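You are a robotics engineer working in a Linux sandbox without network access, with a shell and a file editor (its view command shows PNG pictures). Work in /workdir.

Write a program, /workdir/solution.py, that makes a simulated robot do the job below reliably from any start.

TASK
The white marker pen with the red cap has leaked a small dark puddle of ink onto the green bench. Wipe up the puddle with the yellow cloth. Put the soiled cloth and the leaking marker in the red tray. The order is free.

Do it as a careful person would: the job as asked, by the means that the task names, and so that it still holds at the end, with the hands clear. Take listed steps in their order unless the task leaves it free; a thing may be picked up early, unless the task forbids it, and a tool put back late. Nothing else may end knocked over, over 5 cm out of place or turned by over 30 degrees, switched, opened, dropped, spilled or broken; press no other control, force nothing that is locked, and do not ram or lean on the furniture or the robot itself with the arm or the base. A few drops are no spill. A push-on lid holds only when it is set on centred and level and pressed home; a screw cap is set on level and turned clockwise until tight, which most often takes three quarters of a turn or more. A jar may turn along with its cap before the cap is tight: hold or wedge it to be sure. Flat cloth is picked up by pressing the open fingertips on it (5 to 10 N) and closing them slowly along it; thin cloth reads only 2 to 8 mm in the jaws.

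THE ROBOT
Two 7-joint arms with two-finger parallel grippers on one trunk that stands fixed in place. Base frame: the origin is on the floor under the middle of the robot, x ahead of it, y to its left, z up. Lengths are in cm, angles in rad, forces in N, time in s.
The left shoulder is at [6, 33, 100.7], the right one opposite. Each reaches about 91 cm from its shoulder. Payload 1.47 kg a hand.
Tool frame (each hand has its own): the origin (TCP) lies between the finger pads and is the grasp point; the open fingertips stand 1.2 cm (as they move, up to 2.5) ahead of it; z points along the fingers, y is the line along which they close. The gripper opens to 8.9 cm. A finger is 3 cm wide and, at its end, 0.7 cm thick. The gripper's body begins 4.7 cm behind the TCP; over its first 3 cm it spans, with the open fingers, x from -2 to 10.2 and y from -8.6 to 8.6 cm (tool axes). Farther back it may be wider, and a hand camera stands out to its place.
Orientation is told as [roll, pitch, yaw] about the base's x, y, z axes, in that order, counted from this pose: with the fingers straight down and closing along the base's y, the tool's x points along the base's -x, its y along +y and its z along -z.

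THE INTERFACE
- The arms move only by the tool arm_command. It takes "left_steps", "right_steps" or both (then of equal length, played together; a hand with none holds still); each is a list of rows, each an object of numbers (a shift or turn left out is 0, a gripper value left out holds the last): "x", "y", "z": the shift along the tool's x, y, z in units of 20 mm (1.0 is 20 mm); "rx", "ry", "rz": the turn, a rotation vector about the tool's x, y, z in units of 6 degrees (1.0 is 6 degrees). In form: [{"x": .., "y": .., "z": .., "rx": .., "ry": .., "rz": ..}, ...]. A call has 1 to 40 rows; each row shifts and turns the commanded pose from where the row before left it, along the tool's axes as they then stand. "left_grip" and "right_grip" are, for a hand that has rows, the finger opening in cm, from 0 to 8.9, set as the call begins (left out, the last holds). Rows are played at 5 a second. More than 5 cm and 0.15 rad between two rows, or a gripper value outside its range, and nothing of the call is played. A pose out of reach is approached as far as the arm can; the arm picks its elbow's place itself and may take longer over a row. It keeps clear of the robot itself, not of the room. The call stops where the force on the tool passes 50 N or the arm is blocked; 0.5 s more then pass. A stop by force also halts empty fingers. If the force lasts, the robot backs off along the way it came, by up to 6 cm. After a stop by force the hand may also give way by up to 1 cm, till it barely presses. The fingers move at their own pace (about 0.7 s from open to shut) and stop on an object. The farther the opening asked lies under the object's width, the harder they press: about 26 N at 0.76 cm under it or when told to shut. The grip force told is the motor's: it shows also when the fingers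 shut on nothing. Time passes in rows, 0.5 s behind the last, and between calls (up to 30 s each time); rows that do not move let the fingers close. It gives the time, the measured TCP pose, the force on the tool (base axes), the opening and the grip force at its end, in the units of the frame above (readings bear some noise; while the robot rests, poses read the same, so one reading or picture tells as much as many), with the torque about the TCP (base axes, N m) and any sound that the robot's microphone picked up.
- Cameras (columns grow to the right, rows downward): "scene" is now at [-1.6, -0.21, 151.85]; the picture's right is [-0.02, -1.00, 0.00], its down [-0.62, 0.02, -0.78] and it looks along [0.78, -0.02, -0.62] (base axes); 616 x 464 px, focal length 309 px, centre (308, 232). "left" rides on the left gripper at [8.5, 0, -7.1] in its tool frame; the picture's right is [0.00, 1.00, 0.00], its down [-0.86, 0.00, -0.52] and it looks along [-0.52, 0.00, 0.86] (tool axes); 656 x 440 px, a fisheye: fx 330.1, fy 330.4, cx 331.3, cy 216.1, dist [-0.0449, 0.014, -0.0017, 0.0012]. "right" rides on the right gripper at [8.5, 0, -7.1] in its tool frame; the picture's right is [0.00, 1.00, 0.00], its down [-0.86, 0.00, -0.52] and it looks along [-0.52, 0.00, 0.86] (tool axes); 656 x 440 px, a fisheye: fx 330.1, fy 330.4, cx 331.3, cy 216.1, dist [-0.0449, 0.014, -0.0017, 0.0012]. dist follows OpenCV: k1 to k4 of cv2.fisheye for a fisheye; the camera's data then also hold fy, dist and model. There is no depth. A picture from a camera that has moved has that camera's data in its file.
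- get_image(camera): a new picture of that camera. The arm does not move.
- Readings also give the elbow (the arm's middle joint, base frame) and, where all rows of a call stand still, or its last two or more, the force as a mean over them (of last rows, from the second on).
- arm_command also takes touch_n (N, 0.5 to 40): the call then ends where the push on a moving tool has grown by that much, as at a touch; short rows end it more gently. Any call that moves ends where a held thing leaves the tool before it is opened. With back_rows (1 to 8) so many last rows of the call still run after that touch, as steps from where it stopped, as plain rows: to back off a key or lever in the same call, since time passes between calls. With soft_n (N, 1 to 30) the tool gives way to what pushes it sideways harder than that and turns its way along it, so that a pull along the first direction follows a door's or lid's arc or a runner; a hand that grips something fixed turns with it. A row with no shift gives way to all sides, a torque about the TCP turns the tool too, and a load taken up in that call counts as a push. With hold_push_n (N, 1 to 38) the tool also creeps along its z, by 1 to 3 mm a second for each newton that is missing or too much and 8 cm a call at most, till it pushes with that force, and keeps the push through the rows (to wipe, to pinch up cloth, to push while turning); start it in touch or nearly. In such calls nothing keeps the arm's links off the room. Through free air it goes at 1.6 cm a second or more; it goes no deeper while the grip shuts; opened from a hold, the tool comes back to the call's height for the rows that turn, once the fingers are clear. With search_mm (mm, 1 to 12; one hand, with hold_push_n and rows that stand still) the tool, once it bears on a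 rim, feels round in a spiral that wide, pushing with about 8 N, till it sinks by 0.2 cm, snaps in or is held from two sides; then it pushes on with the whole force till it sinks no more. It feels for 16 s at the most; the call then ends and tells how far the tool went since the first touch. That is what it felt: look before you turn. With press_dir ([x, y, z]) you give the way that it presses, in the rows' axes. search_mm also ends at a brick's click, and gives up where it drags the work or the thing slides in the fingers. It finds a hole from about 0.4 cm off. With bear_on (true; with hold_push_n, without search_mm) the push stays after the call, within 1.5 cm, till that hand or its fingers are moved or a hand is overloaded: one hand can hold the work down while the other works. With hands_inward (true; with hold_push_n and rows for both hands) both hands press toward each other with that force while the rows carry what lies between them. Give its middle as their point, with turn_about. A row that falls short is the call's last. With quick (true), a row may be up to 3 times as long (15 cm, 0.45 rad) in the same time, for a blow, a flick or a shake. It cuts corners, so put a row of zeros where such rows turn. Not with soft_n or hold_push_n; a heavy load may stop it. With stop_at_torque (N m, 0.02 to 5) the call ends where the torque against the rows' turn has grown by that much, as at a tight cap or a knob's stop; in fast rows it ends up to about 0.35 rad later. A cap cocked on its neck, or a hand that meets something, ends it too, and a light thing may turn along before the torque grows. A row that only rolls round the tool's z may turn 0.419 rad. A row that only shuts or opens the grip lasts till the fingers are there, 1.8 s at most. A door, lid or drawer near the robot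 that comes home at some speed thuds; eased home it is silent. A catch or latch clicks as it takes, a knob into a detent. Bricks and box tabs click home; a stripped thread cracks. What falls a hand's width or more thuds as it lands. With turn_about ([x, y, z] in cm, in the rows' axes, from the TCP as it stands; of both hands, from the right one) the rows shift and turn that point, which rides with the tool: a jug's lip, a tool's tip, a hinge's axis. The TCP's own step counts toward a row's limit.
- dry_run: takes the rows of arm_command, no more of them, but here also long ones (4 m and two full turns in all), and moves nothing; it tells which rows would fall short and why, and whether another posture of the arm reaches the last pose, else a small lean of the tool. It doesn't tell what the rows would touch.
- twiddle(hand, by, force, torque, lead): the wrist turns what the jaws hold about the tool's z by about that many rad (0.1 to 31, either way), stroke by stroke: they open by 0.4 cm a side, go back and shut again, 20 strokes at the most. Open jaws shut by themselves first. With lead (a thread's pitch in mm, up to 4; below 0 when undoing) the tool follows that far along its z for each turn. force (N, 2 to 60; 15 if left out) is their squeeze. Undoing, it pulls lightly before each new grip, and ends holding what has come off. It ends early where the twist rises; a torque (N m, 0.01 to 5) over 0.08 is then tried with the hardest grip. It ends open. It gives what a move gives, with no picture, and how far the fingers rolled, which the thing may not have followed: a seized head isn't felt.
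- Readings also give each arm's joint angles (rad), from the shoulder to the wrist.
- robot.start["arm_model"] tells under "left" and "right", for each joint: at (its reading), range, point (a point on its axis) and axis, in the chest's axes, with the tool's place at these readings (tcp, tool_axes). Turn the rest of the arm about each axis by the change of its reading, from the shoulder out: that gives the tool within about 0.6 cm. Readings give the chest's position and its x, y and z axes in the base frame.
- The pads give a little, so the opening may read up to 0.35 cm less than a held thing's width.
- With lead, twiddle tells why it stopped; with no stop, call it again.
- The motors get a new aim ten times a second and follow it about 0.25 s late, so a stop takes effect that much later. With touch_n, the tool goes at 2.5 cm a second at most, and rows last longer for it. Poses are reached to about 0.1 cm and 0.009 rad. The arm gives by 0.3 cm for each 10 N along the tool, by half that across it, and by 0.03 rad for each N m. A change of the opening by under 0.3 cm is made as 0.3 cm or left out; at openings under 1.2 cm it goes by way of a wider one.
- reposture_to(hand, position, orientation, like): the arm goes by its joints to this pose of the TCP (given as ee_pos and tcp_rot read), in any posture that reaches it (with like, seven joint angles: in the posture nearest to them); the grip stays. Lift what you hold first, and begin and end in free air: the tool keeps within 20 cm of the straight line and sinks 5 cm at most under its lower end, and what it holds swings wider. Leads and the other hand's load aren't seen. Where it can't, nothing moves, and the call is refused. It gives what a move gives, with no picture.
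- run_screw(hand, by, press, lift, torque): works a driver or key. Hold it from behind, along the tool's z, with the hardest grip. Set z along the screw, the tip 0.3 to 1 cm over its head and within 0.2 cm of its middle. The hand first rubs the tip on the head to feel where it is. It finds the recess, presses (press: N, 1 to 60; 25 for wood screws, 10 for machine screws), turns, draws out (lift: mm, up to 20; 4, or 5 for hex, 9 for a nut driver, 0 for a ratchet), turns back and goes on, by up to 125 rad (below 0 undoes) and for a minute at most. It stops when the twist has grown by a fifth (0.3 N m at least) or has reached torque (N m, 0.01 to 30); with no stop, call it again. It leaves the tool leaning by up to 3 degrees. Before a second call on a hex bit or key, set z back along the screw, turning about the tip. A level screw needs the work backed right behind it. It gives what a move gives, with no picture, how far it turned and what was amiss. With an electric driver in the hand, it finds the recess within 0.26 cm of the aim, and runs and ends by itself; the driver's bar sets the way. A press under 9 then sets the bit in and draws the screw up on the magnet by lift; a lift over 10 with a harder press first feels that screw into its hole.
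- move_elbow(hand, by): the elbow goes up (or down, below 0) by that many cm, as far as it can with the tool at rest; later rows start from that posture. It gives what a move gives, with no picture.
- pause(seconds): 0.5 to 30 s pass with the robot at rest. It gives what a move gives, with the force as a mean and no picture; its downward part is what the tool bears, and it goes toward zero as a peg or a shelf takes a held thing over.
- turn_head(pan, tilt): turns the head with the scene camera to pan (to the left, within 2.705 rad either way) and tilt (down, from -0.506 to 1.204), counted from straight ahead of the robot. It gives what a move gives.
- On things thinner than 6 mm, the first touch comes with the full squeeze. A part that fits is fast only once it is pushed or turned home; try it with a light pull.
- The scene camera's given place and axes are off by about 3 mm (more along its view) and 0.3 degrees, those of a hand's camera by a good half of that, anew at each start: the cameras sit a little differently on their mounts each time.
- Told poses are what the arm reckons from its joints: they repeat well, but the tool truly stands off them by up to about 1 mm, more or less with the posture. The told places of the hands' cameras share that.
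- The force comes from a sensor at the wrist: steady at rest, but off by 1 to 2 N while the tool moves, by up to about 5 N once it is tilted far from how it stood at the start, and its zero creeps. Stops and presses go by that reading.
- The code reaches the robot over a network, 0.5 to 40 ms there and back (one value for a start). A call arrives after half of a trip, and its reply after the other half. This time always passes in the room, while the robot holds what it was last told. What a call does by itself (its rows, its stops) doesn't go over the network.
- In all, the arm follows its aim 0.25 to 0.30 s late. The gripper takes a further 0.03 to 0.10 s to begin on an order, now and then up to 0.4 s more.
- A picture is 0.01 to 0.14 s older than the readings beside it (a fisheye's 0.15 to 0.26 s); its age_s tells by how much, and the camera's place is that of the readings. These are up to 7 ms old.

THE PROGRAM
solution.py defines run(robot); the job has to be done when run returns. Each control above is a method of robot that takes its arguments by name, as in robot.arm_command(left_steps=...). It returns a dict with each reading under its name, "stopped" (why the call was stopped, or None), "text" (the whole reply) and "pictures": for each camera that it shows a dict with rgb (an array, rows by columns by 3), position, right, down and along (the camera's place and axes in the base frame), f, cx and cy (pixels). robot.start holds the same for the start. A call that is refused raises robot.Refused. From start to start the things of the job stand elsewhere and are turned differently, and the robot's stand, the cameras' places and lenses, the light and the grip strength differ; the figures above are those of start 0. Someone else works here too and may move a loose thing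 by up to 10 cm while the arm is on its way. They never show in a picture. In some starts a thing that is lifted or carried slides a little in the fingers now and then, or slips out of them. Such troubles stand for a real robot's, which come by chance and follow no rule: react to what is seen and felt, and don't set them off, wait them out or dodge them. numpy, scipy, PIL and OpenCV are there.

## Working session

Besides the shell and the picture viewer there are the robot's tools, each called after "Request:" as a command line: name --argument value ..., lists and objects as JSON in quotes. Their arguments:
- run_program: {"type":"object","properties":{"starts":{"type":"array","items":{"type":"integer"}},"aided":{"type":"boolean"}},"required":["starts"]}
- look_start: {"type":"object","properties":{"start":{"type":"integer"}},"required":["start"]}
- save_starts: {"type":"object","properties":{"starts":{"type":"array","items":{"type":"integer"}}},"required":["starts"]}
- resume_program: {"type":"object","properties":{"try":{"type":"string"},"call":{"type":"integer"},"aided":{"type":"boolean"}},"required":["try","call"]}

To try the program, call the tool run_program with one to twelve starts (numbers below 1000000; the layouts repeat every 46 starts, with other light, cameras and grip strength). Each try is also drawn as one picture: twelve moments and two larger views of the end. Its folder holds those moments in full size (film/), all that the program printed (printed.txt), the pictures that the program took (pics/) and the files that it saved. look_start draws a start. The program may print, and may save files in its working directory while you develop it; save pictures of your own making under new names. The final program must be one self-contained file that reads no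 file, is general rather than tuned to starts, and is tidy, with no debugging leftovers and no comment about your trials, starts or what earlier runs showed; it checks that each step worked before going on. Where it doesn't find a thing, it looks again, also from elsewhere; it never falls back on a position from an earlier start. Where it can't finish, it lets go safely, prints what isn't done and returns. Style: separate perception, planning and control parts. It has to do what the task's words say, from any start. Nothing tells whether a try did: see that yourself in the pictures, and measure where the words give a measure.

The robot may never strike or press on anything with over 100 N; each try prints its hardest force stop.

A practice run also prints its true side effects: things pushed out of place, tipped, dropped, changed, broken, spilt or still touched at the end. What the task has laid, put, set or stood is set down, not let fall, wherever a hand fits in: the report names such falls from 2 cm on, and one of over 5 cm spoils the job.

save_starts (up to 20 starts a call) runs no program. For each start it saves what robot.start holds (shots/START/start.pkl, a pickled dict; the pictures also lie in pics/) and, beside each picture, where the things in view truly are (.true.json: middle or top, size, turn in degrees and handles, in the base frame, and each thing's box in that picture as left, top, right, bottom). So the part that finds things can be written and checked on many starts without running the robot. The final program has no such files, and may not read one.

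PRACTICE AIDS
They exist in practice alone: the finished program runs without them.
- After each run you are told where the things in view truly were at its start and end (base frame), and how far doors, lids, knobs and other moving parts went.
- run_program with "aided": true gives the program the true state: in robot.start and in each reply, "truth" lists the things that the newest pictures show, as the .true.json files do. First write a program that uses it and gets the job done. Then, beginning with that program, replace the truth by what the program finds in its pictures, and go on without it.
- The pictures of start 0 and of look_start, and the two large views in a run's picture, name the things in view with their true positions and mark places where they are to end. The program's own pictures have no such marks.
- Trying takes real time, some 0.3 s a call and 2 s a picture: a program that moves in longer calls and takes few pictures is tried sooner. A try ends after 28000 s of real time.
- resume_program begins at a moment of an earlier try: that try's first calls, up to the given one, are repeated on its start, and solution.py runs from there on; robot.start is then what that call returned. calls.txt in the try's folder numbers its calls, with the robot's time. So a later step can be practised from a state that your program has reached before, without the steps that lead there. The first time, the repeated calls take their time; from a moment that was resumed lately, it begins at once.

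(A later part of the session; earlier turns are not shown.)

Request:
run_program --starts '[0,1,2,32]'

```text
start 0: the program ran to its end; ended at 563 s after 281 calls; force stops 0; side effects: none; picture: runs/007_start0/film.png
truly, at the start (base frame, cm): cleaning cloth middle [61.8, 19.8, 76.1], its own corners [[51.7, 27.8, 76.1], [53.7, 10.2, 76.1], [71.3, 12.0, 76.1], [69.4, 29.6, 76.1]], 100% lying open; reject tray middle [75.0, -17.0, 78.7], turned 0.0 degrees; marker pen middle [68.7, -30.8, 76.9], turned -173.0 degrees; thumb screw middle [64.8, 0.5, 76.8], turned -10.0 degrees; thumb screw middle [67.2, 4.2, 76.8], turned 170.0 degrees; thumb screw middle [67.8, -1.0, 76.8], turned 60.0 degrees
truly, at the end (base frame, cm): 
d_cloth/feel 3 [58.66, 5.09, 79.26] [-0.005, 0.002, -1.567] F [-0.1, 0.5, 2.3] gap 0.77 j7 -0.569   []
520.4 r use_and_stow_cloth/wipe/slide 4 [58.67, 5.12, 79.19] [-0.003, 0.003, -1.567] F [-1.0, 0.3, 5.5] gap 0.8 j7 -0.567   []
529.0 r use_and_stow_cloth/wipe/slide 40 [57.54, -9.2, 79.15] [-0.002, 0.007, -1.564] F [-0.5, 3.5, 5.2] gap 0.77 j7 -0.707   []
537.6 r use_and_stow_cloth/wipe/slide 40 [58.15, -7.94, 79.1] [-0.009, -0.004, -1.573] F [-3.3, -3.9, 7.8] gap 0.77 j7 -0.716   []
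539.0 r use_and_stow_cloth/wipe/slide 4 [58.8, -4.26, 79.11] [-0.005, -0.004, -1.573] F [-1.2, -3.9, 5.8] gap 0.77 j7 -0.681   []
542.6 r wipe/land_cloth/move 15 [58.49, 5.02, 105.72] [0.059, 0.051, -1.569] F [0.0, 0.0, 0.6] gap 0.77 j7 -0.721   []
543.4 r wipe/land_cloth/move 1 [58.45, 4.99, 105.81] [0.068, 0.051, -1.567] F [-0.4, 0.0, 1.0] gap 0.77 j7 -0.719   []
546.3 r wipe/land_cloth/move 12 [58.75, 5.08, 82.39] [0.007, -0.002, -1.566] F [0.0, 0.3, 0.4] gap 0.77 j7 -0.618   []
548.8 r wipe/land_cloth/feel 8 [58.69, 5.12, 79.23] [0.0, 0.0, -1.574] F [-0.3, -0.4, 1.9] gap 0.77 j7 -0.592 stopped in row 8 (right hand): the force on the tool changed by as much as was asked; the commanded pose now lies on the row's lin  []
550.0 r wipe/land_cloth/feel 3 [58.69, 5.12, 79.23] [0.0, 0.0, -1.574] F [-0.6, -0.1, 1.8] gap 0.77 j7 -0.592   []
554.4 l look_at/travel/move 23 [47.98, 7.6, 99.8] [-0.288, 0.169, 1.424] F [0.3, 0.0, -0.6] gap 8.9 j7 -1.199   []
555.2 l look_at/travel/move 4 [47.98, 7.65, 99.84] [-0.29, 0.171, 1.424] F [0.2, 0.0, -0.3] gap 8.9 j7 -1.201   []
use_and_stow_cloth: the left hand did not get to its place
   > plan_free_spot [58.5  6. ]
558.2 r free_hands/set_down/move 11 [58.85, 5.67, 97.83] [-0.005, 0.01, -1.571] F [1.3, -5.0, -1.1] gap 0.77 j7 -0.703   []
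559.0 r free_hands/set_down/move 1 [58.7, 5.77, 97.85] [-0.007, 0.007, -1.578] F [3.3, -7.5, -1.2] gap 0.77 j7 -0.695   []
560.3 r free_hands/set_down/feel 37 [58.62, 5.83, 97.31] [-0.01, 0.01, -1.578] F [0.0, 0.0, 0.6] gap 0.77 j7 -0.693 stopped in row 4 (right hand): the force on the tool changed by as much as was asked (hand on the other arm); the commanded pose n  []
561.7 r set_down/release/set_opening 2 [58.64, 5.79, 97.34] [-0.01, 0.012, -1.574] F [0.6, -1.7, 0.6] gap 3.97 j7 -0.696   []
562.7 r free_hands/set_down/release 2 [58.64, 5.8, 97.34] [-0.01, 0.014, -1.575] F [0.9, -1.8, 0.8] gap 3.97 j7 -0.696   []
not done: putting the cloth in the tray, putting the marker in the tray, wiping up the puddle

start 1: the program ran to its end; ended at 576 s after 271 calls; force stops 0; side effects: none; picture: runs/007_start1/film.png
truly, at the start (base frame, cm): cleaning cloth middle [56.8, 19.8, 76.1], its own corners [[46.7, 27.8, 76.1], [48.7, 10.2, 76.1], [66.3, 12.0, 76.1], [64.4, 29.6, 76.1]], 100% lying open; reject tray middle [70.0, -17.0, 78.7], turned 0.0 degrees; marker pen middle [64.4, -34.5, 76.9], turned -173.0 degrees; lamp bracket middle [57.2, -45.6, 84.6], turned 112.0 degrees; lamp bracket middle [58.2, -48.1, 90.0], turned 85.0 degrees; lamp bracket middle [55.4, -49.9, 89.6], turned 83.0 degrees; lamp bracket middle [59.6, -45.7, 87.4], turned -99.0 degrees; lamp bracket middle [55.6, -46.2, 83.1], turned -26.0 degrees; lamp bracket middle [55.5, -48.9, 84.1], turned -45.0 degrees; lamp bracket middle [60.8, -46.9, 84.1], turned 6.0 degrees; lamp bracket middle [56.5, -53.4, 86.0], turned -24.0 degrees; lamp bracket middle [62.5, -44.6, 81.4], turned 176.0 degrees; lamp bracket middle [67.6, -43.4, 87.5], turned -123.0 degrees;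 lamp bracket middle [58.3, -46.5, 79.9], turned 26.0 degrees; lamp bracket middle [55.4, -53.8, 85.3], turned -117.0 degrees; lamp bracket middle [57.1, -48.1, 77.8], turned -88.0 degrees
truly, at the end (base frame, cm): 
14 [55.13, 4.42, 105.31] [0.002, 0.0, -2.492] F [-0.8, 0.8, -1.0] gap 0.68 j7 -0.072   []
547.0 r fetch_cloth/pick_up_cloth/move 1 [55.13, 4.59, 105.74] [0.002, 0.012, -2.493] F [-0.4, 0.4, -0.9] gap 0.68 j7 -0.068   []
   > plan_run_up [55.64  4.9  79.29] yaw -96 lean [0. 0.]
549.3 r wipe/land_cloth/move 8 [55.62, 4.89, 105.84] [0.002, -0.002, -1.676] F [-0.5, 0.3, -0.6] gap 0.64 j7 -0.864   []
552.3 r wipe/land_cloth/move 12 [55.67, 4.85, 82.26] [-0.001, 0.002, -1.679] F [-0.4, 0.7, -1.2] gap 0.64 j7 -0.895   []
554.5 r wipe/land_cloth/feel 7 [55.62, 4.96, 79.53] [-0.003, 0.003, -1.679] F [-0.4, 1.1, 1.1] gap 0.64 j7 -0.897 stopped in row 7 (right hand): the force on the tool changed by as much as was asked; the commanded pose now lies on the row's lin  []
555.6 r wipe/land_cloth/feel 3 [55.64, 4.95, 79.54] [-0.003, 0.003, -1.679] F [-0.2, 1.6, 0.9] gap 0.64 j7 -0.897   []
559.0 r use_and_stow_cloth/lay_cloth_in_tray/move 14 [55.62, 5.05, 105.74] [-0.002, -0.005, -1.681] F [-0.8, 0.6, -1.1] gap 0.64 j7 -0.845   []
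559.9 r use_and_stow_cloth/lay_cloth_in_tray/move 1 [55.61, 5.01, 105.84] [0.007, 0.005, -1.672] F [-0.4, 0.7, -0.9] gap 0.64 j7 -0.853   []
   > plan_cloth_placing [ 69.82 -16.81  81.59] yaw -179 lean [0. 0.]
563.3 r use_and_stow_cloth/lay_cloth_in_tray/move 14 [69.48, -16.94, 105.67] [-0.031, 0.113, -3.128] F [-0.4, 0.8, -1.1] gap 0.59 j7 0.108   []
   > find_tray [ 69.84 -16.72] 2.0
566.7 r use_and_stow_cloth/lay_cloth_in_tray/move 13 [69.86, -16.83, 86.67] [0.003, 0.009, -3.122] F [-0.5, 0.4, -0.8] gap 0.59 j7 0.065   []
567.5 r use_and_stow_cloth/lay_cloth_in_tray/move 1 [69.82, -16.82, 86.57] [0.002, 0.0, -3.129] F [-0.3, 0.5, -0.7] gap 0.59 j7 0.073   []
570.1 r use_and_stow_cloth/lay_cloth_in_tray/feel 10 [69.85, -16.85, 81.55] [0.002, -0.002, -3.119] F [-0.2, 0.4, -0.6] gap 0.59 j7 0.052   []
571.5 r lay_cloth_in_tray/release/set_opening 2 [69.85, -16.85, 81.55] [0.002, -0.002, -3.119] F [-0.4, 0.5, -0.1] gap 4.95 j7 0.051   []
572.5 r use_and_stow_cloth/lay_cloth_in_tray/release 2 [69.85, -16.85, 81.55] [0.002, -0.002, -3.119] F [-0.4, 0.7, -0.6] gap 4.95 j7 0.051   []
574.7 r use_and_stow_cloth/lay_cloth_in_tray/move 8 [69.86, -16.93, 93.56] [0.0, -0.005, -3.119] F [-0.5, 0.4, -0.8] gap 4.95 j7 0.091   []
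576.2 r look_at/travel/move 4 [68.93, -16.89, 100.84] [-0.012, 0.044, -3.122] F [-0.5, 0.7, -0.8] gap 8.89 j7 0.094   []
   > find_tray [ 70.88 -17.07] -2.0
   > find_cloth [ 69.38 -17.28] area 71.250
not done: wiping up the puddle

start 2: the program ran to its end; ended at 371 s after 181 calls; force stops 2, the hardest at 50 N; side effects: none; picture: runs/007_start2/film.png
truly, at the start (base frame, cm): cleaning cloth middle [66.8, 24.8, 76.1], its own corners [[56.7, 32.8, 76.1], [58.7, 15.2, 76.1], [76.3, 17.0, 76.1], [74.4, 34.6, 76.1]], 100% lying open; reject tray middle [80.0, -12.0, 78.7], turned 0.0 degrees; marker pen middle [71.4, -29.4, 76.9], turned 16.0 degrees
truly, at the end (base frame, cm): 
s lin  []
326.7 r wipe/land_cloth/feel 3 [65.46, 9.5, 79.06] [0.094, 0.079, -1.67] F [0.2, 0.7, 1.5] gap 0.7 j7 -0.792   []
328.0 r use_and_stow_cloth/wipe/slide 4 [65.47, 9.56, 78.95] [0.096, 0.08, -1.671] F [-0.5, 0.4, 5.2] gap 0.7 j7 -0.791   []
336.6 r use_and_stow_cloth/wipe/slide 40 [62.68, -4.54, 78.88] [0.094, 0.08, -1.667] F [0.6, 3.6, 5.1] gap 0.67 j7 -0.934   []
345.1 r use_and_stow_cloth/wipe/slide 40 [63.54, -3.41, 78.79] [0.089, 0.066, -1.676] F [-2.8, -4.9, 7.6] gap 0.67 j7 -0.902   []
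346.4 r use_and_stow_cloth/wipe/slide 4 [64.57, 0.14, 78.82] [0.091, 0.066, -1.674] F [-1.2, -4.6, 6.2] gap 0.67 j7 -0.862   []
350.7 r wipe/land_cloth/move 15 [64.92, 9.36, 104.63] [0.237, 0.222, -1.649] F [0.0, -0.3, 0.1] gap 0.67 j7 -0.784   []
352.2 r wipe/land_cloth/move 1 [64.9, 9.29, 104.93] [0.244, 0.213, -1.648] F [0.2, -0.2, 0.2] gap 0.67 j7 -0.784   []
355.3 r wipe/land_cloth/move 12 [65.39, 9.42, 81.42] [0.094, 0.078, -1.674] F [-0.1, -0.5, 0.0] gap 0.67 j7 -0.766   []
357.3 r wipe/land_cloth/feel 7 [65.39, 9.61, 78.93] [0.087, 0.078, -1.675] F [0.7, -0.1, 2.1] gap 0.67 j7 -0.766 stopped in row 7 (right hand): the force on the tool changed by as much as was asked; the commanded pose now lies on the row's lin  []
358.4 r wipe/land_cloth/feel 3 [65.36, 9.62, 78.94] [0.087, 0.078, -1.675] F [0.9, -0.4, 2.0] gap 0.67 j7 -0.766   []
362.7 l look_at/travel/move 22 [51.85, 11.8, 99.16] [-0.298, 0.138, 1.424] F [-0.4, 0.3, -0.2] gap 8.88 j7 -1.286   []
363.5 l look_at/travel/move 4 [51.85, 11.8, 99.17] [-0.298, 0.138, 1.424] F [-0.4, 0.3, -0.3] gap 8.88 j7 -1.285   []
use_and_stow_cloth: the left hand did not get to its place
   > plan_free_spot [61.5 10.5]
365.9 r free_hands/set_down/move 13 [65.18, 9.61, 94.39] [0.085, 0.078, -1.675] F [0.1, -0.2, -0.2] gap 0.67 j7 -0.81   []
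367.1 r free_hands/set_down/move 3 [61.93, 9.12, 96.23] [0.049, 0.064, -1.695] F [21.8, -1.4, -7.3] gap 0.67 j7 -0.789   []
368.4 r free_hands/set_down/feel 36 [61.86, 9.11, 95.74] [0.033, 0.067, -1.695] F [1.5, -1.2, -1.3] gap 0.67 j7 -0.792 stopped in row 4 (right hand): the force on the tool changed by as much as was asked (hand on the other arm); the commanded pose n  []
369.7 r set_down/release/set_opening 2 [62.08, 8.93, 95.65] [0.04, 0.064, -1.698] F [6.0, -1.4, -3.1] gap 3.92 j7 -0.791   []
370.6 r free_hands/set_down/release 2 [62.08, 8.93, 95.64] [0.04, 0.064, -1.698] F [6.1, -1.5, -3.2] gap 3.92 j7 -0.791   []
not done: putting the cloth in the tray, wiping up the puddle

start 32: the program ran to its end; ended at 541 s after 267 calls; force stops 4, the hardest at 50 N; side effects: spare screw was pushed out of place; picture: runs/007_start32/film.png
truly, at the start (base frame, cm): cleaning cloth middle [31.8, 29.8, 76.1], its own corners [[21.7, 37.8, 76.1], [23.7, 20.2, 76.1], [41.3, 22.0, 76.1], [39.4, 39.6, 76.1]], 100% lying open; reject tray middle [45.0, -7.0, 78.7], turned 0.0 degrees; marker pen middle [36.4, -24.0, 76.9], turned -4.0 degrees; lamp bracket middle [43.9, -35.8, 88.7], turned -76.0 degrees; lamp bracket middle [42.6, -33.4, 87.5], turned -123.0 degrees; lamp bracket middle [34.6, -35.7, 87.4], turned -99.0 degrees; lamp bracket middle [33.2, -38.1, 90.0], turned 85.0 degrees; lamp bracket middle [42.8, -35.8, 84.3], turned -1.0 degrees; lamp bracket middle [32.2, -35.6, 84.6], turned 112.0 degrees; lamp bracket middle [50.6, -32.1, 80.8], turned 18.0 degrees; lamp bracket middle [50.7, -36.2, 86.6], turned -56.0 degrees; lamp bracket middle [43.8, -39.6, 86.5], turned -162.0 degrees; lamp bracket middle [44.7, -39.2, 84.7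], turned 172.0 degrees; lamp bracket middle [37.5, -34.6, 81.4], turned 176.0 degrees; lamp bracket middle [35.8, -36.9, 84.1], turned 6.0 degrees; lamp bracket middle [41.2, -38.8, 86.2], turned -70.0 degrees
truly, at the end (base frame, cm): cleaning cloth middle [30.2, 15.0, 77.9], its own corners [[27.6, 12.4, 77.1], [32.4, 13.2, 76.2], [30.3, 16.1, 80.2], [30.1, 20.5, 76.9]], 16% lying open; reject tray middle [45.0, -7.0, 78.7], turned 0.0 degrees; marker pen middle [40.7, -29.1, 76.8], turned -12.0 degrees; thumb screw middle [30.9, 15.4, 78.2], turned 159.0 degrees; thumb screw middle [33.7, 7.8, 76.8], turned 35.0 degrees; thumb screw middle [40.2, 13.5, 76.8], turned -165.0 degrees; thumb screw middle [41.5, 11.8, 76.8], turned -79.0 degrees; thumb screw middle [42.2, 6.8, 76.8], turned -150.0 degrees; belt power switch middle [38.6, 64.8, 82.9], turned to 0.0 degrees (shut 0.0, open 90.0); belt start button middle [38.6, 59.2, 82.6], slid to -0.0 (shut 0.0, open 0.4); belt stop button middle [38.6, 55.1, 82.6], slid to -0.0 (shut 0.0, open 0.4); belt speed dial middle [38.6, 49.8, 82.9], turned to 0.0 degrees (shut -45.0, open 45.0); L-106 lamp plug middle [60.9, 12.2, 76.4], turned 96.0 degrees; white lamp wire middle [67.5, 10.7, 79.2]; black lamp wire middle [67.7, 11.1, 79.1]; thumb screw middle [67.5, 9.2, 78.1], turned 44.0 degrees
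truly, parts that move: belt power switch turns from 0 (shut) to 90 (open) degrees: 0 at the start, 0 to 0 on the way, 0 at the end; belt start button slides from 0 (shut) to 4 (open) mm: -0 at the start, -0 to -0 on the way, -0 at the end; belt stop button slides from 0 (shut) to 4 (open) mm: -0 at the start, -0 to -0 on the way, -0 at the end; belt speed dial turns from -45 (shut) to 45 (open) degrees: 0 at the start, 0 to 0 on the way, 0 at the end
.002, -1.67] F [-0.3, 0.0, -0.4] gap 1.96 j7 -0.298   []
494.9 r wipe/land_cloth/feel 8 [30.29, 14.91, 78.95] [0.002, 0.0, -1.674] F [-0.6, 0.3, 1.8] gap 1.96 j7 -0.288 stopped in row 8 (right hand): the force on the tool changed by as much as was asked; the commanded pose now lies on the row's lin  []
496.1 r wipe/land_cloth/feel 3 [30.29, 14.91, 78.96] [0.0, 0.0, -1.674] F [-0.7, 0.4, 1.5] gap 1.96 j7 -0.288   []
497.4 r use_and_stow_cloth/wipe/slide 4 [30.32, 14.98, 78.91] [0.004, 0.002, -1.676] F [-0.5, -1.3, 5.5] gap 1.96 j7 -0.283   []
506.0 r use_and_stow_cloth/wipe/slide 40 [27.42, 0.8, 78.69] [0.0, 0.004, -1.67] F [0.3, 3.7, 4.4] gap 1.92 j7 -0.433   []
514.5 r use_and_stow_cloth/wipe/slide 40 [28.14, 2.25, 78.64] [-0.003, -0.007, -1.674] F [-0.8, -2.2, 4.1] gap 1.92 j7 -0.403   []
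515.9 r use_and_stow_cloth/wipe/slide 4 [29.19, 5.99, 78.64] [-0.002, -0.005, -1.672] F [-1.7, -3.1, 5.5] gap 1.92 j7 -0.358   []
519.5 r wipe/land_cloth/move 15 [30.27, 14.93, 104.91] [0.0, 0.002, -1.674] F [-0.6, -0.2, -0.7] gap 1.92 j7 -0.321   []
522.4 r wipe/land_cloth/move 12 [30.19, 14.79, 81.49] [-0.002, 0.0, -1.682] F [-0.5, -0.4, -0.5] gap 1.92 j7 -0.253   []
524.4 r wipe/land_cloth/feel 7 [30.2, 14.91, 79.07] [-0.003, -0.002, -1.674] F [-0.7, 0.0, 0.3] gap 1.92 j7 -0.246 stopped in row 7 (right hand): the force on the tool changed by as much as was asked; the commanded pose now lies on the row's lin  []
525.6 r wipe/land_cloth/feel 3 [30.21, 14.91, 79.08] [-0.003, -0.002, -1.674] F [-0.8, 0.1, 0.2] gap 1.92 j7 -0.246   []
use_and_stow_cloth: a place is out of the left arm's reach
   > plan_free_spot [30. 15.]
528.3 r free_hands/set_down/move 10 [29.9, 14.97, 97.06] [-0.003, -0.002, -1.674] F [-0.4, -0.2, -0.7] gap 1.92 j7 -0.307   []
536.6 r free_hands/set_down/feel 38 [30.0, 15.02, 79.07] [-0.003, -0.002, -1.674] F [-0.4, 0.2, 0.4] gap 1.92 j7 -0.23 stopped in row 38 (right hand): the force on the tool changed by as much as was asked; the commanded pose now lies on the row's li  []
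538.0 r set_down/release/set_opening 2 [30.0, 15.02, 79.07] [-0.003, -0.002, -1.674] F [-0.7, 0.0, -0.5] gap 4.0 j7 -0.23   []
538.9 r free_hands/set_down/release 2 [30.0, 15.02, 79.07] [-0.003, -0.002, -1.674] F [-0.6, 0.0, -0.6] gap 4.0 j7 -0.23   []
540.9 r _run_module_as_main/_run_code/free_hands 7 [29.96, 14.99, 89.05] [0.0, 0.001, -1.674] F [-0.3, -0.3, -0.1] gap 4.0 j7 -0.278   []
not done: putting the cloth in the tray, putting the marker in the tray, wiping up the puddle
```

```bash
cd /workdir; ls runs; wc -l src/*.py dev/*.py; cat src/a_head.py src/b_perception.py
```

```text
003_start0
004_start2
005_start1
006_start9
007_start0
007_start1
007_start2
007_start32
   39 src/a_head.py
  292 src/b_perception.py
  299 src/c_planning.py
  142 src/d_control.py
  412 src/e_job.py
   30 dev/e1.py
   57 dev/e2.py
   21 dev/e3.py
   14 dev/e4.py
   21 dev/geo.py
   43 dev/lib.py
   14 dev/m.py
   23 dev/stats.py
   18 dev/tp.py
   22 dev/trace.py
 1447 total
"""Wipe up the ink with the cloth; put the cloth and the marker in the red tray.

Perception flattens camera pictures onto level planes and finds the things by
colour and size. Planning chooses hand poses that are in reach and clear of the
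containers. Control turns poses into arm rows. The job ties these together and
checks every step. Lengths are in cm, angles in rad, all in the base frame.
"""
from dataclasses import dataclass, replace
from itertools import combinations, product

import cv2
import numpy as np
from scipy import ndimage
from scipy.spatial.transform import Rotation

TRAY_LENGTH, TRAY_WIDTH, TRAY_HEIGHT = 22.0, 19.0, 5.5
TRAY_WALL, TRAY_FLOOR = 1.2, 0.3
BIN_HEIGHT, BIN_LIP, BIN_HEAP = 7.5, 0.4, 17.0
MARKER_LENGTH, MARKER_RADIUS, MARKER_BODY_SHIFT = 13.5, 0.9, 1.9
FINGERTIP = 2.45
UP = np.array([0.0, 0.0, 1.0])


def heading(angle):
    return np.array([np.cos(angle), np.sin(angle)])


def bearing(vector):
    return float(np.arctan2(vector[1], vector[0]))


def at_height(xy, z):
    return np.array([xy[0], xy[1], z], float)


def distance(a, b):
    return float(np.linalg.norm(np.subtract(a, b)))


# ---------------------------------------------------------------- perception

class Grid:
    """A level raster whose columns run along x and whose rows run along y."""

    def __init__(self, centre, half, cell):
        self.cell = cell
        self.origin = np.subtract(centre, half).astype(float)
        columns, rows = (2 * np.broadcast_to(half, 2) / cell).astype(int) + 1
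        self.shape = (rows, columns)
        self.xy = self.world(np.dstack(np.meshgrid(np.arange(columns), np.arange(rows))))

    def world(self, index):
        return self.origin + np.asarray(index, float) * self.cell

    def sample(self, layer, xy):
        index = np.moveaxis((np.asarray(xy) - self.origin) / self.cell, -1, 0)
        values = ndimage.map_coordinates(np.asarray(layer, np.float32), index[::-1].reshape(2, -1),
                                         order=1, mode='nearest')
        return values.reshape(index.shape[1:])

    def signed_distance(self, mask):
        """Distance to the mask's edge, negative inside it."""
        def depth(area):
            return np.maximum(cv2.distanceTransform(area.astype(np.uint8), cv2.DIST_L2, 5) - 0.5, 0)
        return np.clip((depth(~mask) - depth(mask)) * self.cell, -99, 99)

    def grown(self, mask, by):
        return self.signed_distance(mask) <= by

    def area(self, mask):
        return float(np.count_nonzero(mask)) * self.cell ** 2

    def blobs(self, mask, least, most=np.inf):
        count, labels, stats, _ = cv2.connectedComponentsWithStats(mask.astype(np.uint8))
        areas = stats[:, cv2.CC_STAT_AREA] * self.cell ** 2
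        return [labels == i for i in range(1, count) if least <= areas[i] <= most]


WORK_AREA = Grid((58.0, 0.0), (46.0, 66.0), 0.25)


class Colours:
    """Colour classes of a picture."""

    def __init__(self, rgb, seen):
        red, green, blue = np.moveaxis(rgb.astype(np.float32), -1, 0)
        hue, saturation, value = np.moveaxis(cv2.cvtColor(rgb, cv2.COLOR_RGB2HSV), -1, 0)
        self.seen = seen
        self.value = value
        self.greenness = green - red
        self.green = (green - red > np.maximum(8, 0.09 * green)) & (blue < 1.08 * green)
        self.red = ((hue <= 8) | (hue >= 172)) & (saturation > 100) & (value > 40)
        self.blue = (hue > 98) & (hue < 120) & (saturation > 130) & (value > 30)
        self.yellow = (hue >= 16) & (hue <= 32) & (saturation > 85) & (value > 60)
        self.bright_yellow = self.yellow & (hue >= 19) & (saturation > 135)
        self.white = (saturation < 75) & (value > 90) & (green - red < 0.05 * green)
        self.dark = seen & (value < 45) & ~self.green & ~self.red & ~self.blue


class View:
    """A picture with the place and lens of its camera."""

    def __init__(self, picture):
        self.camera = picture
        self.rgb = cv2.GaussianBlur(np.ascontiguousarray(picture['rgb'], np.uint8), (0, 0), 0.7)
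        self.position = np.array(picture['position'], float)
        self.axes = np.array([picture['right'], picture['down'], picture['along']], float)

    def project(self, points):
        camera = self.camera
        x, y, z = np.moveaxis((points - self.position) @ self.axes.T, -1, 0)
        radius = np.hypot(x, y) + 1e-9
        angle = np.arctan2(radius, z)
        if camera.get('model') == 'fisheye':
            bent = angle * np.polyval([*camera['dist'][::-1], 1.0], angle ** 2)
        else:
            bent = np.tan(np.minimum(angle, 1.2))
        column = camera['cx'] + camera['f'] * bent * x / radius
        row = camera['cy'] + camera.get('fy', camera['f']) * bent * y / radius
        column[angle > 1.03] = -9
        return column.astype(np.float32), row.astype(np.float32)

    def flatten(self, grid, z):
        """The picture as it falls on the level plane at height z."""
        column, row = self.project(np.dstack([grid.xy, np.full(grid.shape, z)]))
        rows, columns = self.rgb.shape[:2]
        seen = (column >= 0) & (column <= columns - 1) & (row >= 0) & (row <= rows - 1)
        rgb = cv2.remap(self.rgb, column, row, cv2.INTER_LINEAR)
        rgb[~seen] = 0
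        return Colours(rgb, seen)


@dataclass
class Tray:
    centre: np.ndarray
    angle: float

    def signed_distance(self, xy):
        """Distance to the rim's outer edge, negative inside it."""
        axes = np.array([heading(self.angle), heading(self.angle + np.pi / 2)])
        beyond = np.abs((xy - self.centre) @ axes.T) - (TRAY_LENGTH / 2, TRAY_WIDTH / 2)
        return np.linalg.norm(np.maximum(beyond, 0), axis=-1) + np.minimum(beyond.max(-1), 0)


@dataclass
class Marker:
    centre: np.ndarray
    angle: float

    def along(self, offsets):
        """Points on the axis; the cap lies at positive offsets."""
        return self.centre + np.multiply.outer(offsets, heading(self.angle))


@dataclass
class Patch:
    """Something flat on the bench, as the points that it covers."""
    points: np.ndarray
    cell: float

    @property
    def centre(self):
        return self.points.mean(0)

    @property
    def area(self):
        return len(self.points) * self.cell ** 2

    def mask(self, grid):
        index = np.rint((self.points - grid.origin) / grid.cell).astype(int)
        index = index[((index >= 0) & (index < grid.shape[::-1])).all(1)]
        mask = np.zeros(grid.shape, bool)
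        mask[index[:, 1], index[:, 0]] = True
        return grid.grown(mask, self.cell / 2)


def convex_fill(mask):
    filled = np.zeros(mask.shape, np.uint8)
    if mask.any():
        cv2.fillConvexPoly(filled, cv2.convexHull(cv2.findNonZero(mask.astype(np.uint8))), 1)
    return filled > 0


def find_bench_height(views):
    """The height at which the views agree best on where the bench is bare."""
    def agreement(grid, z):
        flats = [view.flatten(grid, z) for view in views]
        same = differing = 0
        for a, b in combinations(flats, 2):
            same += np.count_nonzero(a.bright_yellow & b.bright_yellow)
            differing += np.count_nonzero(a.bright_yellow & b.green | a.green & b.bright_yellow)
        return same / (same + differing + 30 / grid.cell ** 2)

    coarse = Grid((58.0, 0.0), (46.0, 66.0), 1.0)
    rough = max(np.arange(55.0, 96.0, 1.5), key=lambda z: agreement(coarse, z))
    fine = Grid((58.0, 0.0), (46.0, 66.0), 0.4)
    height = max(rough + np.arange(-1.5, 1.6, 0.25), key=lambda z: agreement(fine, z))
    return float(height) if agreement(fine, height) > 0.5 else None


def find_tray(views, bench):
    """Fits the rim's rectangle to what is red both at rim height and at the bench."""
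    grid = WORK_AREA
    red, bare = np.zeros(grid.shape, bool), np.zeros(grid.shape, bool)
    for view in views:
        rim, foot = view.flatten(grid, bench + TRAY_HEIGHT), view.flatten(grid, bench)
        red |= rim.red & grid.grown(foot.red, 1.0)
        bare |= rim.green | grid.grown(foot.green, -1.0)
    blobs = grid.blobs(red & ~bare, 40)
    if not blobs:
        return None
    evidence = np.where(bare, -1.0, red).astype(np.float32)
    middle = grid.xy[max(blobs, key=np.count_nonzero)].mean(0)
    local = Grid((0.0, 0.0), 24.0, 0.25)
    box = (int(TRAY_LENGTH / local.cell) + 1, int(TRAY_WIDTH / local.cell) + 1)

    def fit(angle):
        axes = np.array([heading(angle), heading(angle + np.pi / 2)])
        score = cv2.blur(grid.sample(evidence, middle + local.xy @ axes), box, borderType=cv2.BORDER_CONSTANT)
        best = local.xy[score >= score.max() - 0.002].mean(0)
        return float(score.max()), Tray(middle + best @ axes, angle)

    _, rough = max(map(fit, np.radians(np.arange(0, 180, 6))), key=lambda pair: pair[0])
    score, tray = max(map(fit, rough.angle + np.radians(np.arange(-4, 5))), key=lambda pair: pair[0])
    return tray if score > 0.42 else None


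def find_bins(view, bench):
    """The footprint of the blue bins on WORK_AREA."""
    def silhouette(z):
        blue = view.flatten(WORK_AREA, z).blue
        return convex_fill(np.any(WORK_AREA.blobs(blue, 12) or [blue & False], axis=0))
    return silhouette(bench + BIN_HEIGHT) & WORK_AREA.grown(silhouette(bench), BIN_LIP)


def find_marker(view, z, tray=None):
    """A white barrel whose axis lies at height z, with a red cap at one end."""
    flat = view.flatten(WORK_AREA, z)
    found = []
    for blob in WORK_AREA.blobs(flat.white, 4, 24):
        grid = Grid(WORK_AREA.xy[blob].mean(0), 11.0, 0.1)
        found.append(measure_marker(grid, view.flatten(grid, z), tray))
    found = [pair for pair in found if pair]
    return max(found, key=lambda pair: pair[0])[1] if found else None


def measure_marker(grid, flat, tray):
    """Score and pose of the white blob in the middle of the grid, if it is the marker."""
    middle = grid.xy.mean((0, 1))
    blobs = grid.blobs(ndimage.binary_fill_holes(flat.white), 4, 24)
    if not blobs:
        return None
    points = min((grid.xy[blob] for blob in blobs), key=lambda p: distance(p.mean(0), middle))
    centre = points.mean(0)
    spread, axes = np.linalg.eigh(np.cov(points.T))
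    width, length = np.sqrt(12 * spread)
    if not (5.5 < length < 9.5 and 1.0 < width < 2.7):
        return None
    across, along = axes.T

    def share(layer, lengthwise, sideways):
        spots = [centre + a * along + b * across for a, b in product(lengthwise, sideways)]
        return float(grid.sample(layer, np.array(spots)).mean())

    def cap_likeness(side):
        stretch = side * (length / 2 + np.linspace(1.2, 3.8, 8))
        return share(flat.red, stretch, (-0.3, 0, 0.3)), share(flat.red, stretch, (-1.8, 1.8))

    side = max((1, -1), key=lambda s: np.dot(cap_likeness(s), (1, -0.6)))
    cap, red_beside_cap = cap_likeness(side)
    in_tray = tray is not None and tray.signed_distance(centre) < -2.0
    red_beside_barrel = share(flat.red, np.linspace(-3, 3, 7), (-1.6, 1.6))
    if cap < 0.6 or (not in_tray and max(red_beside_cap, red_beside_barrel) > 0.55):
        return None
    shift = 0.0 if in_tray else MARKER_BODY_SHIFT
    return cap - 0.2 * abs(length - 7.7), Marker(centre + side * along * shift, bearing(side * along))


def find_cloth(view, z):
    """The largest piece of yellow that is cloth-sized."""
    flat = view.flatten(WORK_AREA, z)
    blobs = [blob for blob in WORK_AREA.blobs(flat.yellow, 30, 600) if flat.bright_yellow[blob].mean() > 0.4]
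    if not blobs:
        return None
    return Patch(WORK_AREA.xy[max(blobs, key=np.count_nonzero)], WORK_AREA.cell)


def find_blots(view, bench):
    """Compact, partly black islands in the green that have the size of a puddle."""
    grid = WORK_AREA
    flat = view.flatten(grid, bench)
    blots = []
    for blob in grid.blobs(ndimage.binary_fill_holes(flat.green) & ~flat.green, 5, 32):
        blob = ndimage.binary_fill_holes(blob)
        coloured = flat.red | flat.blue | flat.bright_yellow
        if (flat.dark[blob].mean() > 0.15 and coloured[blob].mean() < 0.1
                and grid.signed_distance(blob).min() < -1.15):
            blots.append(blob)
    return blots


def find_puddle(views, bench):
    """The blot that two views show in the same place, as only a flat one does."""
    best, puddle = 0.62, None
    for first, second in combinations([find_blots(view, bench) for view in views], 2):
        for a, b in product(first, second):
            overlap = np.count_nonzero(a & b) / np.count_nonzero(a | b)
            if overlap > best:
                best, puddle = overlap, Patch(WORK_AREA.xy[a | b], WORK_AREA.cell)
    return puddle


def find_bare_bench(views, bench):
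    """Where on WORK_AREA some view shows only bench or cloth."""
    flats = [view.flatten(WORK_AREA, bench) for view in views]
    bare = np.any([flat.green | flat.bright_yellow for flat in flats], axis=0)
    return ~np.any(WORK_AREA.blobs(~bare, 1.5), axis=0)


def find_ink(view, bench, puddle):
    """The ink that is left about the puddle's place; None if that place is hidden."""
    grid = Grid(puddle.centre, 7.0, 0.08)
    flat = view.flatten(grid, bench)
    zone = grid.grown(puddle.mask(grid), 1.5)
    if not flat.seen[zone].all() or (flat.yellow | flat.red)[zone].mean() > 0.1:
        return None
    surroundings = cv2.medianBlur(np.ascontiguousarray(flat.value), 31)
    ink = zone & (flat.dark | (flat.value < 0.72 * surroundings))
    return Patch(grid.xy[ink], grid.cell)
```

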